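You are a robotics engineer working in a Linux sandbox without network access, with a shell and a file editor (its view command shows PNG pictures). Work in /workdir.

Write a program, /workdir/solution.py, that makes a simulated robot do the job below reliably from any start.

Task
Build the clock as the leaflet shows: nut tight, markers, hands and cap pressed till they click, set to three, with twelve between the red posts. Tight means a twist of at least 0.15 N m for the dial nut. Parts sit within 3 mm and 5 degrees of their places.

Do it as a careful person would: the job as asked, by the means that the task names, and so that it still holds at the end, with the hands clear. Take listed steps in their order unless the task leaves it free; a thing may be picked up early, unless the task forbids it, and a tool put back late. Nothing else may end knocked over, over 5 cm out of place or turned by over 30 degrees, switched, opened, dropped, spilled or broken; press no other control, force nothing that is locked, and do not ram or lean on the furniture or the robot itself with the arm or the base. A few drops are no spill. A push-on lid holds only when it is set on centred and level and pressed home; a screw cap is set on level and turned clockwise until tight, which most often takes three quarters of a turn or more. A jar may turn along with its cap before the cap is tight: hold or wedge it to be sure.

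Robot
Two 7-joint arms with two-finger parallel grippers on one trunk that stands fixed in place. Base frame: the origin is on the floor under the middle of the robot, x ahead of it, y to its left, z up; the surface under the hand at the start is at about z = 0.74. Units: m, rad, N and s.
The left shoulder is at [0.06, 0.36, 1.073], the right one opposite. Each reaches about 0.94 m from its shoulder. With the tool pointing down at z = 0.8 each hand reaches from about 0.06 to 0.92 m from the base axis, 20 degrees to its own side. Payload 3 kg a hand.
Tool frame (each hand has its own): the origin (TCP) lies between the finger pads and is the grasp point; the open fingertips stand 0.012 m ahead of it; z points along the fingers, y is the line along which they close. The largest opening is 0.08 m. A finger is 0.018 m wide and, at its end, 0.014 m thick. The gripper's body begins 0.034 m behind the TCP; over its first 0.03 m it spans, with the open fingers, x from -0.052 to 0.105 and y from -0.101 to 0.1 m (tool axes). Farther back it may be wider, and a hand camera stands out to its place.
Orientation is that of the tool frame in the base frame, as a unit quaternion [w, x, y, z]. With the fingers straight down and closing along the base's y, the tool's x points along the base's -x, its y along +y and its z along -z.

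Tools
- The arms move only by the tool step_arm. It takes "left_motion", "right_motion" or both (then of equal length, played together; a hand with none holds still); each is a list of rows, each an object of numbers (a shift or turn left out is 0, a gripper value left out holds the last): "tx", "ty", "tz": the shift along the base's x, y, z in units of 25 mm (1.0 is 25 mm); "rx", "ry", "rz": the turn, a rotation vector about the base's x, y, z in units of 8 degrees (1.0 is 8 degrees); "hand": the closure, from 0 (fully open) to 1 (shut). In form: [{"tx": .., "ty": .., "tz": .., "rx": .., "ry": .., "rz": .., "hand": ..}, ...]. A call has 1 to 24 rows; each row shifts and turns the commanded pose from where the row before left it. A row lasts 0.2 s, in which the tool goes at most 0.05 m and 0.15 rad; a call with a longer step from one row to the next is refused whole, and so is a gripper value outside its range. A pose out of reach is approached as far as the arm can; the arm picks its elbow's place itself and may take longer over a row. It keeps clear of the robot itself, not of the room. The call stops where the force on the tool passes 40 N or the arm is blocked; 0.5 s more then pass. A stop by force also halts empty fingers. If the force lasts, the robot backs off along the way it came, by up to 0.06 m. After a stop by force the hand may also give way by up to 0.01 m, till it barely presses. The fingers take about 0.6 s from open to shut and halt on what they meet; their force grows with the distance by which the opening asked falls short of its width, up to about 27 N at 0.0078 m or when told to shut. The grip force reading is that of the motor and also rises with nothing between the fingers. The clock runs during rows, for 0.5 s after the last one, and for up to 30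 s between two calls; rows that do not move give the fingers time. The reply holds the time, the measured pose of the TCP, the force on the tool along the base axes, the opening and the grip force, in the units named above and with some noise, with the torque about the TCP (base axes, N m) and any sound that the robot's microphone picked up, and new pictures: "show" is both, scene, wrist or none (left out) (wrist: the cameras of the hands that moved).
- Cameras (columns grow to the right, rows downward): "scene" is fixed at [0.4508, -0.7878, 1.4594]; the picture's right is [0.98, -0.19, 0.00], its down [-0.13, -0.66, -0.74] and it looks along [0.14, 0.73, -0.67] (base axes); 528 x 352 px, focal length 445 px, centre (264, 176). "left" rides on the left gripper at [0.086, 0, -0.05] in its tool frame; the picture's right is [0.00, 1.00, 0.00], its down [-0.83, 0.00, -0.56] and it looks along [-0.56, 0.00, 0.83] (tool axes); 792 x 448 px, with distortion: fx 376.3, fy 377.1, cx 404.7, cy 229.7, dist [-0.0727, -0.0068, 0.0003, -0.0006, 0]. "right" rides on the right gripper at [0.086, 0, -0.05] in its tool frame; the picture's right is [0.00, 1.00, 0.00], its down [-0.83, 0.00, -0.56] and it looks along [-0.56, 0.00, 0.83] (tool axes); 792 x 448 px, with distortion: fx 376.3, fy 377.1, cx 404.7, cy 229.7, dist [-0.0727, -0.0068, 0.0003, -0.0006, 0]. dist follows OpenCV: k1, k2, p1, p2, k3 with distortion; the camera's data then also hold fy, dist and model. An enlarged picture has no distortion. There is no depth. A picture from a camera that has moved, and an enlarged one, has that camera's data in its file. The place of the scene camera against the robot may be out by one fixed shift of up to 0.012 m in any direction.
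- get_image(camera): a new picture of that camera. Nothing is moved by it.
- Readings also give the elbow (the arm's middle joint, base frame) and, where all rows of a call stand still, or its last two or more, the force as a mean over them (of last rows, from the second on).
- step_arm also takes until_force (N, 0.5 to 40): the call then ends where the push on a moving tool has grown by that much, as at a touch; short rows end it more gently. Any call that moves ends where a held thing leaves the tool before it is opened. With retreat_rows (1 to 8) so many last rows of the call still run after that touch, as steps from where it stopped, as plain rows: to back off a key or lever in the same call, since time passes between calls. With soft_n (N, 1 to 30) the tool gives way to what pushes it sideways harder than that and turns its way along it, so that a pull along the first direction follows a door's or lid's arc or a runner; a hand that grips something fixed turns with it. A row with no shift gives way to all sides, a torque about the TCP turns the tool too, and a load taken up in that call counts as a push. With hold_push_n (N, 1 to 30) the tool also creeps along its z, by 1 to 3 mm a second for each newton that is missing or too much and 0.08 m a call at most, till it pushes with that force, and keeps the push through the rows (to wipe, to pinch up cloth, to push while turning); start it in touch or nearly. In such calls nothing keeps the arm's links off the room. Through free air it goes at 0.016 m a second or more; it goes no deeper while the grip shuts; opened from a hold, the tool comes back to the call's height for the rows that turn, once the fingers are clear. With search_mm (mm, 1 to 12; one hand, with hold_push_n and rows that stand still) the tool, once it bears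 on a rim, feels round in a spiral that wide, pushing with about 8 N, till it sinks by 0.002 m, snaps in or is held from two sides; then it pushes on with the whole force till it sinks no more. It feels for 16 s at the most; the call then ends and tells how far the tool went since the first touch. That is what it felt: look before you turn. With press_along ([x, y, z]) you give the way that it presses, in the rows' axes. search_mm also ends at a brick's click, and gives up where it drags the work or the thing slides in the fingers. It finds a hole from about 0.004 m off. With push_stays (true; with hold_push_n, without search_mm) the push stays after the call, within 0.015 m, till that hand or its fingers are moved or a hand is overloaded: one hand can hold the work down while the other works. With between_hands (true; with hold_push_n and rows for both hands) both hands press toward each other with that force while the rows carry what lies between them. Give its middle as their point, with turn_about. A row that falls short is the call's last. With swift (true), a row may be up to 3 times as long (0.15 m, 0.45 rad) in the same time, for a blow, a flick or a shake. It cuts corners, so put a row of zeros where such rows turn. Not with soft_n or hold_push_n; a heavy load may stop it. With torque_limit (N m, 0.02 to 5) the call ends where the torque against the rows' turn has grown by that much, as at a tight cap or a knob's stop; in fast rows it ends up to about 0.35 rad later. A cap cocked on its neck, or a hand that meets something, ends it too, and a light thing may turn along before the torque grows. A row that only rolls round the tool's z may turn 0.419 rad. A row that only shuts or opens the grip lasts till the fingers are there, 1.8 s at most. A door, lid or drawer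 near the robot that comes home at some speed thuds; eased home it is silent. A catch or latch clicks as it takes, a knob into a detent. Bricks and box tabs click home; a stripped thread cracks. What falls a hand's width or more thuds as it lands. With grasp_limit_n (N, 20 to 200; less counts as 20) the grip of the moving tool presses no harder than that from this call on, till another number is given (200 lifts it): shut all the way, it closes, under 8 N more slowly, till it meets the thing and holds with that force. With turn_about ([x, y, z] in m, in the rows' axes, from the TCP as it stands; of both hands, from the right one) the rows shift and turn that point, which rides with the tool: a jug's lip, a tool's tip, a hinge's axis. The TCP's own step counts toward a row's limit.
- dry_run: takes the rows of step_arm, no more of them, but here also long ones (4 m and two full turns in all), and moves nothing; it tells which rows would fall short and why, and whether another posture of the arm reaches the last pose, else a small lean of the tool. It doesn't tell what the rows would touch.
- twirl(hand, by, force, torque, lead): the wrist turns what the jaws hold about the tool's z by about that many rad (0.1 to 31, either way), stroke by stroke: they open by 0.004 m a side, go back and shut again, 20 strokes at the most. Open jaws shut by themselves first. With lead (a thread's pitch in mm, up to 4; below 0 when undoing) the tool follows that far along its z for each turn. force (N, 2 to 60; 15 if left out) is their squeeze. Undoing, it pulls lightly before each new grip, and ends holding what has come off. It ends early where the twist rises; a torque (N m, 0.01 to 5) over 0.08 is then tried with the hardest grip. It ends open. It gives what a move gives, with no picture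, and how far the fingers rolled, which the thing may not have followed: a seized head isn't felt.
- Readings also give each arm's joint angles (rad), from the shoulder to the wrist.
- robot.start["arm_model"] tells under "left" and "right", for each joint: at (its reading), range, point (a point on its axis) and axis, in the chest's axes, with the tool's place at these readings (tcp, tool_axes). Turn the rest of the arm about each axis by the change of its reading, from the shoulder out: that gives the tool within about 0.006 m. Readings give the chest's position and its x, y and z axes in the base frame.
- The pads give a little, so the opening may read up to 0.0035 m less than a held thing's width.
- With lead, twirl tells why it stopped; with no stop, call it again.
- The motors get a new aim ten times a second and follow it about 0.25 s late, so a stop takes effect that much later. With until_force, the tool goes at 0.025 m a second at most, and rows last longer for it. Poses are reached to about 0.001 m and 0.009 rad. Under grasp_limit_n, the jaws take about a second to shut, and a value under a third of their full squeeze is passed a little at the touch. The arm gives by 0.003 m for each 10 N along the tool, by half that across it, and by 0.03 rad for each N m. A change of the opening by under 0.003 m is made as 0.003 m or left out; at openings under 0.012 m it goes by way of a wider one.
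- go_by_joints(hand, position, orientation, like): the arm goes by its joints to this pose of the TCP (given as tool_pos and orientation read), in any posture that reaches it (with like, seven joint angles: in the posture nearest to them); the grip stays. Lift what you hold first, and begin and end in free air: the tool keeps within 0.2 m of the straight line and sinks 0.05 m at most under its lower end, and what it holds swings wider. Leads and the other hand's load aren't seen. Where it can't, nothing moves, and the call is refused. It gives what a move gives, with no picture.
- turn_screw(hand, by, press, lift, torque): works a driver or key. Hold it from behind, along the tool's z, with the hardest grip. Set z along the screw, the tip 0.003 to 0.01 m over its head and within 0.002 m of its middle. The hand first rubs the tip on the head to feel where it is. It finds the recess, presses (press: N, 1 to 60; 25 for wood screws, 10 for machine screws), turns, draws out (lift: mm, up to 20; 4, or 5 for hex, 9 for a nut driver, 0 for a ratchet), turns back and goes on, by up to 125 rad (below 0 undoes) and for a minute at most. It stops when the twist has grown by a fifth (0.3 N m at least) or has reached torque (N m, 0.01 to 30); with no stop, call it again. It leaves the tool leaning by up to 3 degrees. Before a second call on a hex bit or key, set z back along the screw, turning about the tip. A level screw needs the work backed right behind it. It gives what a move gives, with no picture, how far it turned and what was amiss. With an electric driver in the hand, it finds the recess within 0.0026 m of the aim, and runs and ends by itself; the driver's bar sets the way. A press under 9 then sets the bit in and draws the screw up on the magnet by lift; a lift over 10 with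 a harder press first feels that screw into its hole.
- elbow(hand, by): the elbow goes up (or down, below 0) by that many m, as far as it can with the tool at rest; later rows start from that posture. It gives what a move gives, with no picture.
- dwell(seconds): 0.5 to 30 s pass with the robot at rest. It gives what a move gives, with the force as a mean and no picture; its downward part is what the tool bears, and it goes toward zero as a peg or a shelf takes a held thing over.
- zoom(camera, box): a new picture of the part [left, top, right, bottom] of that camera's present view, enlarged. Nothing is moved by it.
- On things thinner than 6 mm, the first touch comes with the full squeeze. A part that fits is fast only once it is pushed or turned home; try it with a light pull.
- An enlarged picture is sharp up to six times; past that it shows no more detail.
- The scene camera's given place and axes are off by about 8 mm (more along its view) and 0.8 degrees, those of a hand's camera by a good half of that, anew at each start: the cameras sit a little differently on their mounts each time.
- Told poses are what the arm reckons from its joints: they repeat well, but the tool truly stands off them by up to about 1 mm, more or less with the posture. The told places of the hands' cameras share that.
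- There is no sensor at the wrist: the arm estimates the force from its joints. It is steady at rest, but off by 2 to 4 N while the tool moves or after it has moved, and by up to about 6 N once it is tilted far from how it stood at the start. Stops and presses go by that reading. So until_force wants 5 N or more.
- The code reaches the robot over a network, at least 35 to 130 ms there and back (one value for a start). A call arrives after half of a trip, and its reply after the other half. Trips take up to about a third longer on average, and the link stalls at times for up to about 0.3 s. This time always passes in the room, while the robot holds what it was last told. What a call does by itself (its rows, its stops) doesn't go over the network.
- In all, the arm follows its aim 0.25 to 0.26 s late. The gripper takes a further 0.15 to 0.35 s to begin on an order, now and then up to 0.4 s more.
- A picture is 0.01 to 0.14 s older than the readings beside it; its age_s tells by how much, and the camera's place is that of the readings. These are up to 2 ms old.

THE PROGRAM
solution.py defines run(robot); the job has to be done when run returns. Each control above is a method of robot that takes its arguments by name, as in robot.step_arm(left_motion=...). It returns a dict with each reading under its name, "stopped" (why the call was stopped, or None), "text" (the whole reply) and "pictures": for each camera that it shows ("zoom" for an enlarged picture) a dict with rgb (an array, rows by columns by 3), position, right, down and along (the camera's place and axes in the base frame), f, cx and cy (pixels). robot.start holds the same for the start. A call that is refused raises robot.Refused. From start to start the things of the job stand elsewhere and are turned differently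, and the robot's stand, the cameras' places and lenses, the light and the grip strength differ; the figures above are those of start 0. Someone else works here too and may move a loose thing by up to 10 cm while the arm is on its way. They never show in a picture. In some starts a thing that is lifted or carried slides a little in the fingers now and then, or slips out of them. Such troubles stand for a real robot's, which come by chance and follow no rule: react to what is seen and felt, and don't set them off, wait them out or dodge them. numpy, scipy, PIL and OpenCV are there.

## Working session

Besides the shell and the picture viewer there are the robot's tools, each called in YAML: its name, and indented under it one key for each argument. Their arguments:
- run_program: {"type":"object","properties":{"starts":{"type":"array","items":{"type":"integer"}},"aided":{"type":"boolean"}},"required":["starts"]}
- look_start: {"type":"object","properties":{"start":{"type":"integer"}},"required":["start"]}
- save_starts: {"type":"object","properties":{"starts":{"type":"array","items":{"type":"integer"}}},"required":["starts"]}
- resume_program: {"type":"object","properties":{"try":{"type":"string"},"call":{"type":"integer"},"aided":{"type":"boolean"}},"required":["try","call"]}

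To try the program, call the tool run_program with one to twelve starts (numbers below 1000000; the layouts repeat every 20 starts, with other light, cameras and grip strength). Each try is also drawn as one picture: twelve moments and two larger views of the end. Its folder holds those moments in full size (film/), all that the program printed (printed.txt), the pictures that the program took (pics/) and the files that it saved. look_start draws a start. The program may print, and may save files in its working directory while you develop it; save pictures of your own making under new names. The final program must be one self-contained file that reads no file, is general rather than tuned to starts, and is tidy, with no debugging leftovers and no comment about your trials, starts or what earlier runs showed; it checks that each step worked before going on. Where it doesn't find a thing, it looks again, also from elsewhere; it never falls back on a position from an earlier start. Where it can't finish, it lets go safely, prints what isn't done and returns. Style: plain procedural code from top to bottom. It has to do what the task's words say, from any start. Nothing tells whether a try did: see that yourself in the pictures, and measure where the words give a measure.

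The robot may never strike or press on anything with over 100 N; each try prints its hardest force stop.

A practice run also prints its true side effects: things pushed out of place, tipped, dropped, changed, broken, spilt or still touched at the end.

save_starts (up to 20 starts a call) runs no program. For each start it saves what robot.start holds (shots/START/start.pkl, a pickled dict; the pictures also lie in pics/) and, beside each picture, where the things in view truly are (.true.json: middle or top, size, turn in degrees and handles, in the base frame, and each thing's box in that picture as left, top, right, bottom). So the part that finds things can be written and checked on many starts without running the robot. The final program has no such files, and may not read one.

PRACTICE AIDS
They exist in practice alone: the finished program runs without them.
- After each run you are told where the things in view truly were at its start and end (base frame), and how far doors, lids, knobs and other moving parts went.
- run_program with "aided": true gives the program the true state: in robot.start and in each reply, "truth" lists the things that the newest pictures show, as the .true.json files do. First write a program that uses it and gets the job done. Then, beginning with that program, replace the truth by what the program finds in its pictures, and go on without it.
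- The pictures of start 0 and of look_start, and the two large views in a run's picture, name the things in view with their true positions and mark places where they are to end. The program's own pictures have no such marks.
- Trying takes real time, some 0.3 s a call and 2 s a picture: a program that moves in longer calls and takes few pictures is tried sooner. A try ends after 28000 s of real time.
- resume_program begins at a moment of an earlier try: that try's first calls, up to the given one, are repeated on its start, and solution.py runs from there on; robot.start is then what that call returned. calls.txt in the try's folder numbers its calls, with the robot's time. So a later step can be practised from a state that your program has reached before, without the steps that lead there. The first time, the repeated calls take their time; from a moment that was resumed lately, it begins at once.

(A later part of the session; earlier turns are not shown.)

```bash
cd /workdir; cat dev/p3_find.py dev/p4_handle.py
```

```text
# ---------------------------------------------------------------- finding things

def middle_of(part, pose):
    return place(pose, -part.height / 2 * UP)


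def turned(pose, angles):
    return [pose @ upright((0, 0, 0), angle) for angle in angles]


def tinted(tint, shades):
    """Which of these shades, given as the logarithms of red, green and blue, have this tint."""
    red, yellow = shades[..., 0] - shades[..., 1], shades[..., 1] - shades[..., 2]
    if tint == "red":
        return (red > 0.5) & (yellow < 0.35)
    if tint == "gold":
        return (yellow > 0.5) & (red < 0.55)
    return (np.abs(red) < 0.17) & (np.abs(yellow - 0.03) < 0.2)


def shades_at(view, points):
    pixels = project(view, points)
    return lookup(view.shade, pixels)[lookup(view.clear, pixels) > 0]


def tint_fits(view, name, pose):
    """Whether a good share of a part has its tint; the rest may glare or mirror what is near."""
    part = PARTS[name]
    radii = part.bore + np.array([0.3, 0.55, 0.8]) * (part.radius - part.bore)
    body = np.vstack([ring(radius, -share * part.height, 16) for radius in radii for share in (0.1, 0.5)])
    shades = shades_at(view, place(pose, body[:, :3]))
    around = shades_at(view, middle_of(part, pose) + ring(part.radius + 9 * MM, 0)[:, :3])
    if len(shades) < 10 or len(around) < 5:
        return False
    fitting, lighter = tinted(part.tint, shades), shades.mean(1) - np.percentile(around.mean(1), 80)
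    on_dark_case = name == "rubber washer" and apart(pose[:3, 3], W.movement[:3, 3]) < CASE_HALF
    if part.tint == "dark" and not on_dark_case:
        fitting &= lighter < -0.15
    if name == "large marker":
        fitting |= lighter > 0.15
    return fitting.mean() > 0.2


def find_patches(view, name, z):
    """The places at the height z where a picture has a patch of a part's tint and size, best first."""
    part = PARTS[name]
    plan = plan_view(view, z, MM)
    shade, size = cv2.GaussianBlur(plan.shade, (0, 0), 1), part.radius / MM
    alike = tinted(part.tint, shade) & (plan.clear > 0)
    if part.tint == "dark":
        alike &= cv2.morphologyEx(shade.mean(2), cv2.MORPH_BLACKHAT, np.ones((4 * int(size) + 1,) * 2, np.uint8)) > 0.25
    alike = np.float32(alike)
    scores = cv2.GaussianBlur(alike, (0, 0), 0.6 * size) - cv2.GaussianBlur(alike, (0, 0), 1.5 * size)
    return peaks(plan, scores, 0.28, 2 * int(size) + 1)


def flipped(part, pose):
    return pose @ frame(-part.height * UP, turn([np.pi, 0, 0]))


def resting_poses(part, middle):
    """The ways in which a part may lie with its middle at this point."""
    pose, pivot = frame(middle + part.height / 2 * UP), -part.height / 2 * UP
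    leans = (15, 30, 45, 60, 75, 90, 105) if part.height > 5 * MM else (12, 24, 36)
    return [pose, flipped(part, pose)] + [tipped(pose, lean * DEG * axis, pivot) for lean in leans
                                          for axis in heading(np.arange(0, 360, 15) * DEG)]


def aim_blade(views, part, pose, span=180):
    """Turns a hand about its hub, by up to so many degrees, to where the pictures show its blade. Also returns how well."""
    return search(views, partial(blade_outline, part), turned(pose, np.arange(-span, span + 1) * DEG), 0, 0.6 * MM)


def looks_like(views, name, pose):
    """Whether the part at a pose has this kind's tint and, if it is one of the clock's hands, not the other one's blade."""
    if name in HOURS and name != max(HOURS, key=lambda kind: aim_blade(views, PARTS[kind], pose)[1]):
        return False
    return any(tint_fits(view, name, pose) for view in views)


def spot_stray(view, part, rough):
    """Looks in one picture for a part in any attitude near a point. Returns its middle and how well it shows."""
    outline = partial(round_outline, without_blade(part))
    middle = middle_of(part, search([view], outline, resting_poses(part, rough)[::3], 10 * MM, MM)[0])
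    pose, score = search([view], outline, resting_poses(part, middle), 1.5 * MM, 0.5 * MM)
    return middle_of(part, pose), score


def evidence(views, outline, pose):
    """How many of an outline's points the pictures bear out, less a toll for each; unlike a share, it favours more detail."""
    return sum((likeness([view], outline, pose) - 0.3) * len(traced(view, outline, pose)[0]) for view in views)


def fit_stray(views, part, rough):
    """A part in any attitude near a point, from two pictures. Returns its pose and how well it shows."""
    outline, tries, fits = partial(fallen_outline, part), [], []
    middle = spot_stray(views[0], part, rough)[0]
    axes = [5 * unit(middle - views[0].camera[:3, 3]), 0.3 * views[0].camera[:3, 0]]
    for pose in resting_poses(part, middle):
        pose = search(views[:1], outline, [pose], 4 * MM, 0.5 * MM)[0]
        tries.append(search(views, outline, [pose], 4 * MM, 0.25 * MM, axes)[0])
    leaning_tries = sorted(tries, key=lambda pose: -evidence(views, outline, pose))[:8]
    for pose, lean in [(tries[0], 0.0), *((pose, 6 * DEG) for pose in leaning_tries)]:
        for reach in (MM, 0.6 * MM):
            pose = fit(views, outline, pose, doubts(MM, MM, lean=lean, axes=pose[:3, :3]), reach)[0]
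        fits += [pose, flipped(part, pose)]
    if len(part.blade):
        outline = partial(round_outline, part)
        fits = [aim_blade(views, part, pose)[0] for pose in fits]
        fits = [fit(views, outline, pose, doubts(MM, MM, 3 * DEG, 3 * DEG, axes=pose[:3, :3]), 0.6 * MM)[0] for pose in fits]
    favours = [1.1 if abs(wrap(lean_of(pose), np.pi / 2)) < 4 * DEG else 1 for pose in fits]  # for standing or lying level
    best = fits[np.argmax([favour * evidence(views, outline, pose) for favour, pose in zip(favours, fits)])]
    return best, likeness(views, partial(round_outline, part), best)


def find_parts(view, name, z=None):
    """The poses of all upright parts of this kind that a picture shows, best first."""
    part, found = PARTS[name], []
    outline = partial(round_outline, part)
    z = W.table + part.top if z is None else z
    for centre in circles(view, z, part.radius - 0.4 * part.bevel)[:60]:
        pose = upright(centre)
        if not tint_fits(view, name, pose):
            continue
        if len(part.blade):
            pose = aim_blade([view], part, pose)[0]
        pose = search([view], outline, [pose], 2 * MM, 0.5 * MM)[0]
        doubt = part_doubts(part, MM, 0) + doubts(ray=along_ray(view, centre, W.mount_doubt[view.hand]))
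        pose = fit([view], outline, pose, doubt)[0]
        score = likeness([view], outline, pose)
        new = all(apart(pose[:3, 3], known[:3, 3]) > part.radius for _, known in found)
        if score > 0.55 and new and looks_like([view], name, pose):
            found.append((score, pose))
    return [pose for _, pose in sorted(found, key=lambda item: -item[0])]


def find_panel(view, z):
    """The panel by its circle of holes, or None."""
    plan = plan_view(view, z, MM)
    depth = cv2.morphologyEx(plan.shade[..., 2], cv2.MORPH_BLACKHAT, np.ones((13, 13), np.uint8)) * plan.clear
    holes = peaks(plan, cv2.GaussianBlur(depth, (0, 0), 1.5), 0.5, 13)[:200]
    best, best_seen = None, 0.5
    for centre in holes:
        spokes = (holes - centre)[np.abs(np.linalg.norm(holes - centre, axis=1) - HOLE_CIRCLE) < 5 * MM]
        votes = np.exp(12j * bearing(spokes.T)).sum()
        if abs(votes) > 5:
            poses = turned(upright(centre, np.angle(votes) / 12), np.array([-30, 0, 30]) * DEG)
            pose = search([view], panel_outline, poses, 3 * MM, 1.5 * MM)[0]
            pose, seen = fit([view], panel_outline, pose, doubts(5 * MM, 10 * MM, 3 * DEG), 4 * MM)
            if seen > best_seen:
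                best, best_seen = pose, seen
    return best


def find_cradle(view):
    """The cradle by its red posts, with x toward the side between them, or None."""
    plan = plan_view(view, W.table + 45 * MM, MM)
    red = np.float32((plan.shade[..., 0] - plan.shade[..., 1] > 0.6) & (plan.shade[..., 1] - plan.shade[..., 2] < 0.25)) * plan.clear
    posts = peaks(plan, cv2.GaussianBlur(red, (0, 0), 9), 0.45, 41)[:6]
    spacing, best, best_seen = POST[0] + POST[1], None, 0.45
    for a in posts:
        for b in posts:
            if abs(apart(a, b) - spacing) < 20 * MM:
                yaw = bearing(b - a) - np.pi / 2
                centre = np.r_[((a + b - spacing * heading(yaw)) / 2)[:2], W.table]
                poses = turned(upright(centre, yaw), np.arange(-5, 6) * DEG)
                pose = search([view], cradle_outline, poses, 14 * MM, MM)[0]
                pose, seen = fit([view], cradle_outline, pose, doubts(2 * MM, 2 * MM, 2 * DEG), 1.5 * MM)
                if seen > best_seen:
                    best, best_seen = pose, seen
    return best


def leaning(pose, angles, count=12):
    """A pose and the same one tipped by each angle to all sides, about the middle of the movement's case."""
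    middle = frame((0, 0, CASE_HEIGHT / 2))
    return [pose] + [pose @ middle @ frame(rotation=turn(angle * axis)) @ inverse(middle)
                     for angle in angles for axis in heading(np.arange(count) * 2 * np.pi / count)]


def find_movements(view):
    """Places where a dark case with a brass shaft over it may stand, best first."""
    plan = plan_view(view, W.table + 20 * MM, MM)
    light = plan.shade.mean(2)
    bright = cv2.dilate(cv2.GaussianBlur(light, (0, 0), 5), np.ones((91, 91), np.uint8))
    dark = np.float32((light < bright - 0.55) & (np.abs(plan.shade[..., 0] - plan.shade[..., 2]) < 0.22)) * plan.clear
    scores = cv2.GaussianBlur(dark, (0, 0), 14) - cv2.GaussianBlur(dark, (0, 0), 45)
    found = []
    for centre in peaks(plan, scores, 0.22, 51)[:5]:
        poses = turned(upright(np.r_[centre[:2], W.table + BOARD]), np.arange(0, 90, 5) * DEG)
        pose, score = search([view], case_outline, poses, 12 * MM, 2 * MM)
        if score > 0.3:
            found.append((score, pose))
    return [pose for _, pose in sorted(found, key=lambda item: -item[0])]


def fit_movement(views, rough):
    """The movement, level or tipped, with x toward its hanger, and the share of its outline that was seen."""
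    best, best_seen = rough, 0.0
    for lift in (-8 * MM, -2 * MM, 4 * MM):
        poses = leaning(frame(lift * UP) @ rough, np.arange(6, 32, 6) * DEG, 16)
        pose = search(views, case_outline, poses, 12 * MM, 2 * MM)[0]
        pose = search(views, case_outline, turned(pose, np.arange(0, 90, 3) * DEG), 4 * MM, 2 * MM)[0]
        pose = fit(views, case_outline, pose, doubts(3 * MM, 3 * MM, 5 * DEG, 5 * DEG), 5 * MM)[0]
        pose = search(views, movement_outline, turned(pose, np.arange(4) * np.pi / 2), 0, MM)[0]
        pose, seen = fit(views, movement_outline, pose, doubts(2 * MM, 2 * MM, 3 * DEG, 3 * DEG), 1.5 * MM)
        if seen > best_seen:
            best, best_seen = pose, seen
    return best, best_seen


# ---------------------------------------------------------------- calibrating the hand cameras

def sight_marks(view, outlines, marks, span):
    """Yields the number and pixel of each mark that a picture shows. The marks are first matched as a group."""
    def group(eye):
        return np.vstack([carried(frame(offset), outline(eye - offset)) for outline, offset in zip(outlines, marks - middle)])

    middle = marks.mean(0)
    poses = [frame(middle + along_ray(view, middle, depth)) for depth in np.linspace(-0.7, 0.7, 7) * span]
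    pose = search([view], group, poses, span, span / 16)[0]
    pose = fit([view], group, pose, doubts(2 * MM, 0, DEG, DEG, along_ray(view, middle, 5 * MM)), 2 * MM)[0]
    for index, (outline, mark) in enumerate(zip(outlines, place(pose, marks - middle))):
        pose = search([view], outline, [frame(mark)], 1.5 * MM, 0.5 * MM)[0]
        pose, seen = fit([view], outline, pose, doubts(MM, ray=along_ray(view, mark, 2 * MM)))
        if seen > 0.6:
            yield index, project(view, pose[:3, 3])


def solve_mount(views, outlines, marks, rigid):
    """The camera's true place on the hand, from upright round marks seen at several turns of the wrist. The marks'
    height is about known; if rigid, so is their pattern. Returns their true places and how closely the pictures agree."""
    def moved(x):
        if rigid:
            return place(upright(marks.mean(0) + x[6:9], x[9]), marks - marks.mean(0))
        return marks + np.c_[x[6:].reshape(-1, 2), np.zeros(len(marks))]

    def misses(x):
        for view in views:
            view.camera = view.tool @ W.told_mount[hand] @ nudge(x)
        places = moved(x)
        off = [(project(view, places[index]) - pixel) / pixels_per_metre(view, places[index])
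               for view, index, pixel in sightings]
        return np.r_[np.ravel(off), 0.02 * x[:6], 0.001 * x[6:], places[0, 2] - marks[0, 2]] / MM

    hand, x, spread = views[0].hand, np.zeros(10 if rigid else 6 + 2 * len(marks)), np.inf
    for span in (24 * MM, 4 * MM):
        sightings = [(view, *sighting) for view in views for sighting in sight_marks(view, outlines, moved(x), span)]
        if len(sightings) < 0.6 * len(views) * len(marks):
            return marks, np.inf
        x = least_squares(misses, x, loss="soft_l1", f_scale=0.3, x_scale=MM).x
        spread = np.percentile(np.abs(misses(x)[:2 * len(sightings)]), 85) * MM
    print("   mount", x[:3] * 1000, x[3:6] / DEG, len(sightings), "of", len(views) * len(marks), round(spread * 1000, 2))
    W.mount[hand] = W.told_mount[hand] @ nudge(x)
    return moved(x), spread


# ---------------------------------------------------------------- getting about and looking around

CARRY = 140 * MM  # the height above the table at which the tool travels
PARKING = {"left": (0.5, 0.35, 1.2), "right": (0.36, -0.44, 1.05)}
LOOKOUTS = {"left": ((0.53, 0.17, 1.02, 22), (0.42, 0.17, 1.02, 22), (0.6, 0.2, 1.02, 15), (0.48, -0.04, 1.04, 22)),
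            "right": ((0.51, -0.3, 1.08, 22), (0.42, -0.33, 1.02, 22), (0.6, -0.35, 1.02, 15), (0.48, -0.1, 1.04, 22))}
CALIBRATION_VIEWS = ((-70, 12, 0.22), (0, -8, 0.27), (0, 18, 0.2), (80, 25, 0.2), (160, 12, 0.22))  # yaw, pitch, range


def other(hand):
    return HANDS[hand == "left"]


def is_unsafe(hand, pose):
    """Whether the left elbow, which may have a wall beside it, would swing outward at this tool pose."""
    return hand == "left" and cramped(hand, pose) > 5 * MM


def rise(hand):
    """Straight up to the travelling height."""
    for _ in range(2):
        short = W.table + CARRY - W.aim[hand][2]
        if short > 3 * MM:
            lift(hand, short, 0.2)


def swing(hand, goal):
    """Turns the tool on the spot by the last joint alone, and sets the elbow upright over the arm."""
    joints, angle = reading(hand, "joint angles"), azimuth(hand, goal)
    like = [-SIDE[hand] * angle, joints[1], 0.0, joints[3], 0.0, joints[5], SIDE[hand] * (goal[3] - angle)]
    x, y, z, w = Rotation.from_matrix(tool_frame(goal)[:3, :3]).as_quat().tolist()
    try:
        reply = note(W.robot.go_by_joints(hand=hand, position=goal[:3].tolist(), orientation=[w, x, y, z],
                                          like=[float(joint) for joint in like]))
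    except W.robot.Refused:
        print("   swing refused", hand, goal, joints)
        move(hand, goal)
        return
    W.aim[hand] = goal.copy()
    if reply["stopped"]:
        W.aim[hand] = pose_now(hand)
        raise Trouble(f"a turn was stopped: {reply['stopped']}")


def cross(hand, goal):
    """A move high above the table. Big turns by rows would swing the elbow out, so they are left to the wrist."""
    unturned = goal.copy()
    unturned[3] = W.aim[hand][3] + azimuth(hand, goal) - azimuth(hand, W.aim[hand])
    small = abs(goal[3] - unturned[3]) < 50 * DEG
    if small or np.abs(unturned - W.aim[hand]).max() > 2 * MM:
        move(hand, goal if small else unturned)
    if abs(reading(hand, "joint angles")[2]) > 0.3:
        high = raised(goal, max(0.0, W.table + 0.22 - goal[2]))
        move(hand, raised(W.aim[hand], high[2] - goal[2]))
        swing(hand, high)
        move(hand, goal)
    elif not small:
        swing(hand, goal)


def park(hand):
    """Takes a hand out of the way. A wrist near its stops is turned back first, or the elbow would swing out on the way."""
    goal = pose_at(PARKING[hand])
    if np.abs(W.aim[hand] - goal).max() > 0.02:
        rise(hand)
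        neutral = np.r_[W.aim[hand][:3], azimuth(hand, W.aim[hand]), W.aim[hand][4:]]
        if abs(neutral[3] - W.aim[hand][3]) > 120 * DEG:
            swing(hand, neutral)
        cross(hand, goal)


def travel(hand, goal):
    """Up, across and down to a tool pose, with the other hand out of the way."""
    if is_unsafe(hand, goal):
        raise Trouble("the left elbow has no room for this move")
    park(other(hand))
    if apart(goal, W.aim[hand]) > 15 * MM or np.abs(goal[3:] - W.aim[hand][3:]).max() > 10 * DEG:
        rise(hand)
        cross(hand, raised(goal, max(0.0, W.table + CARRY - goal[2])))
        if goal[2] > W.table + CARRY - MM:
            return
    move(hand, goal)


def lookout(hand, index):
    *position, pitch = LOOKOUTS[hand][index]
    return pose_at(position, 0.0, pitch * DEG)


def look_around(hand):
    """Yields wide pictures of the table: the latest ones first, then new ones from place after place."""
    yield from sorted(W.views[::-1], key=lambda view: view.hand != hand)[:4]
    for looker in (hand, other(hand)):
        for index in range(len(LOOKOUTS[looker])):
            travel(looker, lookout(looker, index))
            W.views.append(wide_view(looker))
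            yield W.views[-1]


def calibration_marks(view):
    """The panel's holes for the right camera, the markers in their rack for the left one."""
    if view.hand == "right":
        panel = find_panel(view, W.table + PANEL_ON_BLOCK)
        if panel is None:
            return [], []
        panel[:3, 3] = on_level(view, project(view, panel[:3, 3]), W.table + PANEL_ON_BLOCK)
        outlines = [partial(hole_outline, hole_kind(hour)) for hour in range(12)]
        return outlines, place(panel, hole_places())
    markers = [(name, pose) for name in ("small marker", "large marker") for pose in find_parts(view, name)]
    middle = np.median([pose[:3, 3] for _, pose in markers] or [np.zeros(3)], 0)
    markers = [(name, pose) for name, pose in markers if apart(pose[:3, 3], middle) < 0.13]
    if len(markers) < 6:
        return [], []
    pixels = project(view, [pose[:3, 3] for _, pose in markers])
    return ([partial(round_outline, PARTS[name]) for name, _ in markers],
            on_level(view, pixels, W.table + PARTS["small marker"].top))


def calibrate(hand):
    """Finds how a camera really sits on its hand, by looking at the same marks from all round."""
    for index in (0, 1, 0, 2, 3):
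        W.mount[hand] = W.told_mount[hand]
        travel(hand, lookout(hand, index))
        overview = wide_view(hand)
        outlines, marks = calibration_marks(overview)
        if not outlines:
            continue
        views = []
        for yaw, pitch, distance in CALIBRATION_VIEWS:
            yaw = yaw if hand == "right" else -yaw - 20
            poses = [viewpoint(hand, np.mean(marks, 0), distance, yaw * DEG, (pitch + more) * DEG)
                     for more in sorted(range(-24, 25, 3), key=abs)]
            travel(hand, min(poses, key=partial(cramped, hand, margin=25 * MM)))
            views.append(close_view(hand, marks, 25 * MM))
        marks, spread = solve_mount(views, outlines, marks, rigid=hand == "right")
        if spread < 0.5 * MM:
            W.mount_doubt[hand] = 1.5 * MM
            overview.camera = overview.tool @ W.mount[hand]
            W.views.append(overview)
            if hand == "right":
                W.table = marks[0, 2] - PANEL_ON_BLOCK
            return
    raise Trouble(f"the {hand} camera could not be calibrated")


# ---------------------------------------------------------------- gripping and feeling

def touch_down(hand, z, force=6.0, step=1.0 * MM):
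    """Lowers the tool slowly to the height z. Returns whether it touched something on the way."""
    goal = raised(W.aim[hand], z - W.aim[hand][2])
    return play(lines({hand: goal}, step / 0.2), until_force=force) is not None


def grip(hand, width):
    """Shuts the jaws. Returns whether they stand as on a thing of this width."""
    set_jaws(hand, 0)
    return width - 4.5 * MM < opening(hand) < width + 1.5 * MM


def hold(hand, name, pose):
    """Notes that the jaws have gripped a thing at this pose. Rubber gives, and the movement's shaft has thinner steps."""
    least = {"rubber washer": 15 * MM, "movement": LEAST_OPENING}.get(name, opening(hand) - 2.5 * MM)
    W.held = SimpleNamespace(hand=hand, name=name, pose=inverse(tool_now(hand)) @ pose, least=least, spoiled=False)


def let_go():
    hand, W.held = W.held.hand, None
    set_jaws(hand, opening(hand) + 10 * MM)
    lift(hand, 30 * MM)


def push(hand, force, seconds=1.6, **options):
    """Presses straight down with this force."""
    rows = {hand + "_motion": [row()] * round(seconds / 0.2)}
    note(W.robot.step_arm(**rows, hold_push_n=force, press_along=[0, 0, -1], **options))
    W.aim[hand] = pose_now(hand)


def clearance(pose, floor):
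    """How far the hand's body and camera stay from the clock and from a level floor at this tool pose."""
    points = place(tool_frame(pose), HAND_POINTS)
    local = place(inverse(W.cradle), points)
    level = np.abs(local[:, :2]).max(1)
    return min(points[:, 2].min() - floor, *(np.maximum(level - half, local[:, 2] - top).min() for half, top in CLOCK_STEPS))


def yaw_choices(hand, position, yaws):
    """The given yaws and their full turns that the wrist can take at this place, nearest to neutral first."""
    choices = [wrap(yaw) + turns * 2 * np.pi for yaw in yaws for turns in (-1, 0, 1)]
    return sorted((yaw for yaw in choices if spare_roll(hand, pose_at(position, yaw)) > 8 * DEG), key=abs)
```

```bash
cd /workdir; sed -n 325,416p dev/p1_base.py; sed -n 1,20p dev/p2_vision.py; cat dev/p5_movement.py dev/p9_run.py
```

```text
def on_level(view, pixels, z):
    """Where the rays through these pixels meet the height z."""
    slopes = (np.asarray(pixels) - view.centre) / view.f
    rays = np.concatenate([slopes, np.ones_like(slopes[..., :1])], -1) @ view.camera[:3, :3].T
    return view.camera[:3, 3] + rays * (z - view.camera[2, 3]) / rays[..., 2:]


def hide(view, corners):
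    """Marks the part of a view that a convex body with these corners covers."""
    hull = cv2.convexHull(np.clip(project(view, corners), -2e4, 2e4).astype(np.int32))
    cv2.fillConvexPoly(view.clear, hull, 0)


def make_view(hand, picture, rgb, f, centre, clear):
    """A picture with its calibrated camera, the tool's frame at that moment and the fingers masked."""
    tool = frame(reading(hand, "tool_pos"), (told_camera(picture) @ inverse(W.told_mount[hand]))[:3, :3])
    view = SimpleNamespace(hand=hand, shade=np.log(rgb.astype(np.float32) + 16), clear=clear, fields={},
                           f=f, centre=np.array(centre), tool=tool, camera=tool @ W.mount[hand])
    half, margin = opening(hand) / 2, W.mount_doubt[hand]
    for side in (-1, 1):
        for sections in (((0.012, 0, 0.014), (-0.006, 0, 0.014)), ((-0.006, 0.005, 0.014), (-0.03, 0.013, 0.03))):
            hide(view, place(tool, [(x * (0.0095 + margin), side * (half + y), z + margin) for x in (-1, 1)
                                    for z, inner, outer in sections for y in (inner - margin / 4, outer + margin)]))
    return view


def enlarge(hand, box):
    if not W.settled:
        rest()
    return listen(W.robot.zoom(camera=hand, box=[float(edge) for edge in box]))["pictures"]["zoom"]


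def close_view(hand, points, margin):
    """An enlarged picture that holds these points with a margin around them."""
    lens = W.lens[hand]
    seen = place(inverse(tool_now(hand) @ W.mount[hand]), np.atleast_2d(points))
    slopes = seen[:, :2] / seen[:, 2:]
    square = (slopes ** 2).sum(1, keepdims=True).clip(0, 2)
    pixels = slopes * (1 + lens.k1 * square + lens.k2 * square ** 2) * lens.f + lens.centre
    spread = margin * lens.f / seen[:, 2:] * np.sqrt(1 + square)
    low, high = (pixels - spread).min(0), (pixels + spread).max(0)
    size = lens.size * np.clip(((high - low) / lens.size).max(), 1 / 6, 1)
    corner = np.clip((low + high - size) / 2, 0, lens.size - size)
    picture = enlarge(hand, np.r_[corner, corner + size])
    rgb = picture["rgb"]
    centre = (picture["cx"] - 0.5, picture["cy"] - 0.5)
    return make_view(hand, picture, rgb, picture["f"], centre, np.ones(rgb.shape[:2], np.uint8))


def wide_view(hand):
    """The camera's whole field at twice its resolution, blended from four enlarged pictures."""
    lens = W.lens[hand]
    f, size, centre = 2 * lens.f, tuple(int(n) for n in 2.1 * lens.size), 2.1 * lens.centre
    total, weights = np.zeros((size[1], size[0], 3), np.float32), np.zeros(size[::-1], np.float32)
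    for corner in np.array([(0, 0), (0.46, 0), (0, 0.46), (0.46, 0.46)]):
        picture = enlarge(hand, np.r_[corner * lens.size, (corner + 0.54) * lens.size])
        scale = f / picture["f"]
        warp = np.c_[scale * np.eye(2), centre - scale * np.array([picture["cx"] - 0.5, picture["cy"] - 0.5])]
        inside = np.pad(np.ones(np.array(picture["rgb"].shape[:2]) - 4, np.uint8), 2)
        weight = cv2.warpAffine(cv2.distanceTransform(inside, cv2.DIST_L1, 3), warp, size)
        tile = cv2.warpAffine(picture["rgb"], warp, size).astype(np.float32)
        shared = (weight > 1) & (weights > 1)
        if shared.any():
            tile *= (total[shared] / weights[shared, None]).sum(0) / tile[shared].sum(0)
        total += tile * weight[..., None]
        weights += weight
    rgb = total / np.maximum(weights, 1e-6)[..., None]
    return make_view(hand, picture, rgb, f, centre, (weights > 1).astype(np.uint8))


def viewpoint(hand, target, distance, yaw=0.0, pitch=0.0):
    """The tool pose that has the target in the middle of the hand's picture."""
    pose = pose_at(np.zeros(3), yaw, pitch)
    pose[:3] = target - place(tool_frame(pose) @ W.mount[hand], [0, 0, distance])
    return pose


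def begin(robot):
    W.robot, W.reply, W.settled, W.clicked, W.table, W.pushed = robot, robot.start, False, False, TABLE_Z, 0.0
    W.cradle = W.movement = W.panel = W.held = W.lost = W.taken = W.examined = None
    W.views, W.failed_grips, W.homes, W.filled, W.panel_seated = [], [], {}, set(), False
    W.aim, W.lens, W.told_mount, W.mount, W.mount_doubt = {}, {}, {}, {}, {}
    for hand in HANDS:
        picture = robot.start["pictures"][hand]
        W.aim[hand] = tool_pose(tool_now(hand), 0.0)
        W.lens[hand] = SimpleNamespace(f=picture["f"], centre=np.array([picture["cx"], picture["cy"]]),
                                       k1=picture["dist"][0], k2=picture["dist"][1],
                                       size=np.array(picture["rgb"].shape[1::-1], float))
        W.told_mount[hand] = inverse(tool_now(hand)) @ told_camera(picture)
        W.mount[hand], W.mount_doubt[hand] = W.told_mount[hand], 8 * MM


# ---------------------------------------------------------------- outlines
# An outline is a function of the eye's place in a thing's frame. It gives rows of points on the
# thing's visible edges, each followed by the edge's direction.

def ring(radius, z, count=48, centre=(0, 0)):
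    angles = (np.arange(count) + 0.5) * 2 * np.pi / count
    return np.c_[radius * heading(angles) + [centre[0], centre[1], z], heading(angles + np.pi / 2)]


def segment(a, b, count=8):
    a, b = np.array(a, float), np.array(b, float)
    return np.c_[np.linspace(a, b, count + 2)[1:-1], np.tile(unit(b - a), (count, 1))]


def carried(pose, edges):
    return np.c_[place(pose, edges[:, :3]), edges[:, 3:] @ pose[:3, :3].T]




# ---------------------------------------------------------------- the movement

def cradle_guesses(hand):
    if W.cradle is not None:
        yield W.cradle
    for view in look_around(hand):
        rough = find_cradle(view)
        if rough is not None:
            yield rough


def measure_cradle(hand):
    """Takes a close look at the cradle, and looks around for it if it is not where it was. What it bears moves with it."""
    for rough in cradle_guesses(hand):
        travel(hand, viewpoint(hand, rough[:3, 3] + 30 * MM * UP, 0.27, 0.0, 15 * DEG))
        view = close_view(hand, place(rough, [(x, y, SEAT) for x in (-0.1, 0.1) for y in (-0.1, 0.1)]), 20 * MM)
        start = upright(np.r_[rough[:2, 3], W.table], bearing(rough[:, 0]))
        pose = search([view], cradle_outline, turned(start, np.arange(-4, 5) * DEG), 8 * MM, MM)[0]
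        pose, seen = fit([view], cradle_outline, pose, doubts(2 * MM, 0.3 * MM, 2 * DEG), 1.5 * MM)
        print("   cradle", pose[:3, 3] * 1000, round(bearing(pose[:, 0]) / DEG, 1), round(seen, 2))
        if seen > 0.5:
            W.cradle = pose
            W.movement = pose @ frame(POCKET_FLOOR * UP)
            W.panel = pose @ frame((SEAT + PANEL_THICKNESS) * UP)
            return
    raise Trouble("the cradle was not found")


def measure_movement(hand, rough):
    """The movement's pose from two sides, or None."""
    views = []
    for yaw in (-45, 45):
        poses = [viewpoint(hand, rough[:3, 3] + 20 * MM * UP, 0.2, yaw * DEG, pitch * DEG) for pitch in (5, 12, 19, 26)]
        travel(hand, min(poses, key=partial(cramped, hand)))
        views.append(close_view(hand, rough[:3, 3] + 20 * MM * UP, 60 * MM))
    pose, seen = fit_movement(views, rough)
    print("   movement", pose[:3, 3] * 1000, turn_vector(pose[:3, :3]) / DEG, round(seen, 2))
    return pose if seen > 0.65 else None


def take_movement(hand, pose):
    """Grips the movement by its bush; the jaws close along its lean, which sets it upright."""
    lean, yaw = lean_of(pose), bearing(pose[:, 0])
    yaws = bearing(pose[:, 2]) + np.array([-90, 90]) * DEG if lean > 4 * DEG else np.arange(0, 360, 15) * DEG
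    change, tips = bearing(W.cradle[:, 0]) - yaw, CASE_HEIGHT + 6 * MM + 18 * MM * np.tan(lean)
    position = place(pose, [0, 0, tips + 4 * MM]) + (FINGERTIP - 4 * MM) * UP
    options = [(max(abs(first), abs(second)) + 5 * abs(pitch) + cramped(hand, pose_at(position, first, pitch)) / MM, first, pitch)
               for first in yaw_choices(hand, position, yaws) for pitch in np.array([0, 6, -6, 12, -12, 18]) * DEG
               for second in yaw_choices(hand, W.cradle[:3, 3], [first + change])]
    if not options:
        raise Trouble("the wrist cannot turn the movement to the notch")
    goal = pose_at(position, *min(options)[1:])
    set_jaws(hand, 26 * MM)
    travel(hand, raised(goal, 45 * MM))
    view = close_view(hand, pose[:3, 3] + 20 * MM * UP, 50 * MM)
    seen = fit([view], movement_outline, pose, doubts(2 * MM), 2 * MM)[1]
    arrived = seen >= 0.55 and not touch_down(hand, goal[2], step=3 * MM) and pose_now(hand)[2] <= goal[2] + 3 * MM
    if not (arrived and grip(hand, 2 * SHAFT[0][0])):
        raise Trouble("the movement could not be gripped")
    hold(hand, "movement", upright(goal[:3] - (tips + FINGERTIP) * UP, yaw))
    move(hand, raised(goal, 30 * MM), 0.05)
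    rise(hand)


def measure_held_movement():
    """Measures again how the movement sits in the jaws. Their opening tells if it has slid to a thinner step of its shaft."""
    hand = W.held.hand
    passed = max([CASE_HEIGHT] + [top for radius, top in SHAFT if opening(hand) < 2 * radius - 2.5 * MM])
    held = W.held.pose = frame([0, 0, max(0.0, passed + 4 * MM + FINGERTIP - W.held.pose[2, 3])]) @ W.held.pose
    view = close_view(hand, place(tool_now(hand) @ held, [0, 0, 20 * MM]), 50 * MM)
    poses = turned(view.tool @ held, np.arange(-12, 13, 3) * DEG)
    pose = search([view], movement_outline, poses, 10 * MM, MM, view.tool[:3, [0, 2]].T)[0]
    pose, seen = fit([view], movement_outline, pose, doubts(2 * MM, 3 * MM, 5 * DEG, 4 * DEG), 2 * MM)
    print("   held movement", (inverse(view.tool @ held) @ pose)[:3, 3] * 1000, turn_vector((inverse(view.tool @ held) @ pose)[:3, :3]) / DEG, round(seen, 2))
    if seen > 0.5:
        W.held.pose = inverse(view.tool) @ pose


def tool_for(goal):
    """The tool pose that brings the held thing to this pose."""
    hand = W.held.hand
    pose = tool_pose(goal @ inverse(W.held.pose), 0.0)
    choices = yaw_choices(hand, pose[:3], [pose[3]])
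    pose[3] = min(choices, key=lambda yaw: abs(yaw - W.aim[hand][3])) if choices else pose[3]
    return pose


def locate_movement(hand):
    for view in look_around(hand):
        for rough in find_movements(view):
            pose = measure_movement(hand, rough)
            if pose is not None:
                return pose
    raise Trouble("the movement was not found")


def in_pocket(pose):
    off = inverse(W.movement) @ pose
    return np.linalg.norm(off[:3, 3]) < 2.5 * MM and np.linalg.norm(turn_vector(off[:3, :3])) < 4 * DEG


def lower_movement():
    """Lays the held movement into the cradle's pocket, with its hanger in the notch on the red side."""
    hand = W.held.hand
    measure_held_movement()
    travel(hand, raised(tool_for(W.movement), 40 * MM))
    view = close_view(hand, place(W.cradle, [(x, y, SEAT) for x in (-0.1, 0.1) for y in (-0.1, 0.1)]), 20 * MM)
    corners = [(x, y, z) for x in (-32 * MM, 50 * MM) for y in (-32 * MM, 32 * MM) for z in (0, CASE_HEIGHT)]
    hide(view, place(view.tool @ W.held.pose, corners))
    pose = search([view], cradle_outline, [W.cradle], 4 * MM, MM)[0]
    pose, seen = fit([view], cradle_outline, pose, doubts(MM, yaw=DEG), 1.5 * MM, 0.25)
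    print("   cradle again", (pose - W.cradle)[:3, 3] * 1000, round(seen, 2))
    if seen < 0.55 or apart(pose[:3, 3], W.cradle[:3, 3]) > 2 * MM:
        raise Trouble("the cradle is not where it was")
    measure_held_movement()
    goal = tool_for(W.movement)
    move(hand, raised(goal, 9 * MM), 0.1)
    touch_down(hand, goal[2] - 4 * MM)
    print("   movement down", (pose_now(hand) - goal)[:3] * 1000)
    let_go()


def seat_movement():
    hand = "right"
    if W.cradle is None:
        measure_cradle(hand)
    pose = locate_movement(hand) if W.held is None else None
    for _ in range(3):
        if W.held is None:
            if in_pocket(pose):
                W.lost = None
                return
            take_movement(hand, pose)
        lower_movement()
        pose = measure_movement(hand, W.movement)
        if pose is None:
            raise Trouble("the movement is not in the cradle")
    raise Trouble("the movement does not sit in its pocket")


# ---------------------------------------------------------------- the job

def lift_hands():
    """Takes both hands up; one that holds nothing opens first."""
    rest()
    for hand in HANDS:
        follow_wrist(hand)
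        if W.aim[hand][2] < W.table + CARRY - 3 * MM and (W.held is None or W.held.hand != hand):
            set_jaws(hand, min(opening(hand) + 8 * MM, FULL_OPENING))
        rise(hand)
        if np.abs(W.aim[hand][4:]).max() > 30 * DEG:
            move(hand, roomy(hand, pose_at(W.aim[hand][:3], W.aim[hand][3])))


def regroup():
    """After a trouble: the hands up, and a fresh look at where the clock stands."""
    W.views.clear()
    lift_hands()
    if W.cradle is not None:
        measure_cradle(W.held.hand if W.held else hand_for(W.cradle[:3, 3] + 0.1 * UP))


def inspect_clock():
    """Checks from above that the markers and the cap are in their places and that the hands show three o'clock."""
    view = view_dial(hand_for(shaft_point(SHAFT[-1][1])), [(0, 40, -40)[W.attempt % 3] * DEG])
    for name, foot in [(hole_kind(hour), hole_point(hour)) for hour in range(12)] + [("cap", seat_point("cap"))]:
        part = PARTS[name]
        score = search([view], partial(round_outline, part), [upright(foot + part.height * UP)], 2 * MM, 0.5 * MM)[1]
        print("   final", name[:3], round(score, 2))
        if score < 0.35:
            raise Trouble(f"a {name} is not in its place")
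    for name, hour in HOURS.items():
        error = abs(blade_error(view, name))
        print(f"The {name} is {error / DEG:.1f} degrees off {hour}.")
        if error > 5 * DEG:
            raise Trouble(f"the {name} does not point to {hour}")


def troubles():
    """What may end an attempt. The last two arise when a picture leaves nothing to fit or no pose is left to choose from."""
    return Trouble, W.robot.Refused, ValueError, IndexError


def persist(name, step):
    """Tries a step until it has worked. Returns whether it has."""
    W.clicked = False
    for W.attempt in range(6):
        try:
            if W.attempt:
                regroup()
            step()
            return True
        except troubles() as trouble:
            print(f"Trouble with the {name}: {trouble}")
    return False


STEPS = [("right camera's calibration", partial(calibrate, "right")),
         ("left camera's calibration", partial(calibrate, "left")),
         ("movement", seat_movement),
         ("rubber washer", partial(fit_washer, "rubber washer")),
         ("panel", seat_panel),
         ("brass washer", partial(fit_washer, "brass washer")),
         ("dial nut", tighten_nut),
         *[(f"large marker {count + 1}", partial(set_marker, "large marker")) for count in range(4)],
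         *[(f"small marker {count + 1}", partial(set_marker, "small marker")) for count in range(8)],
         ("hour hand", partial(fit_hand, "hour hand", "right")),
         ("minute hand", partial(fit_hand, "minute hand", "left")),
         ("cap", fit_cap),
         ("last look at the clock", inspect_clock)]


def stand_back():
    """Sets down what a hand may still hold, and takes both hands away from the clock."""
    def free_hand():
        if W.held is not None and W.held.name == "movement":
            touch_down(W.held.hand, W.table + FINGERTIP + CASE_HEIGHT, step=4 * MM)
            let_go()
        elif W.held is not None:
            set_down()

    for action in (free_hand, free_hand, lift_hands, partial(park, "left"), partial(park, "right")):
        try:
            action()
        except troubles() as trouble:
            print(f"Trouble in standing back: {trouble}")


def run(robot):
    begin(robot)
    undone = [name for name, _ in dropwhile(lambda step: persist(*step), STEPS)]
    stand_back()
    print("Not done: " + ", ".join(undone) if undone else "The clock is built and set to three.")
```

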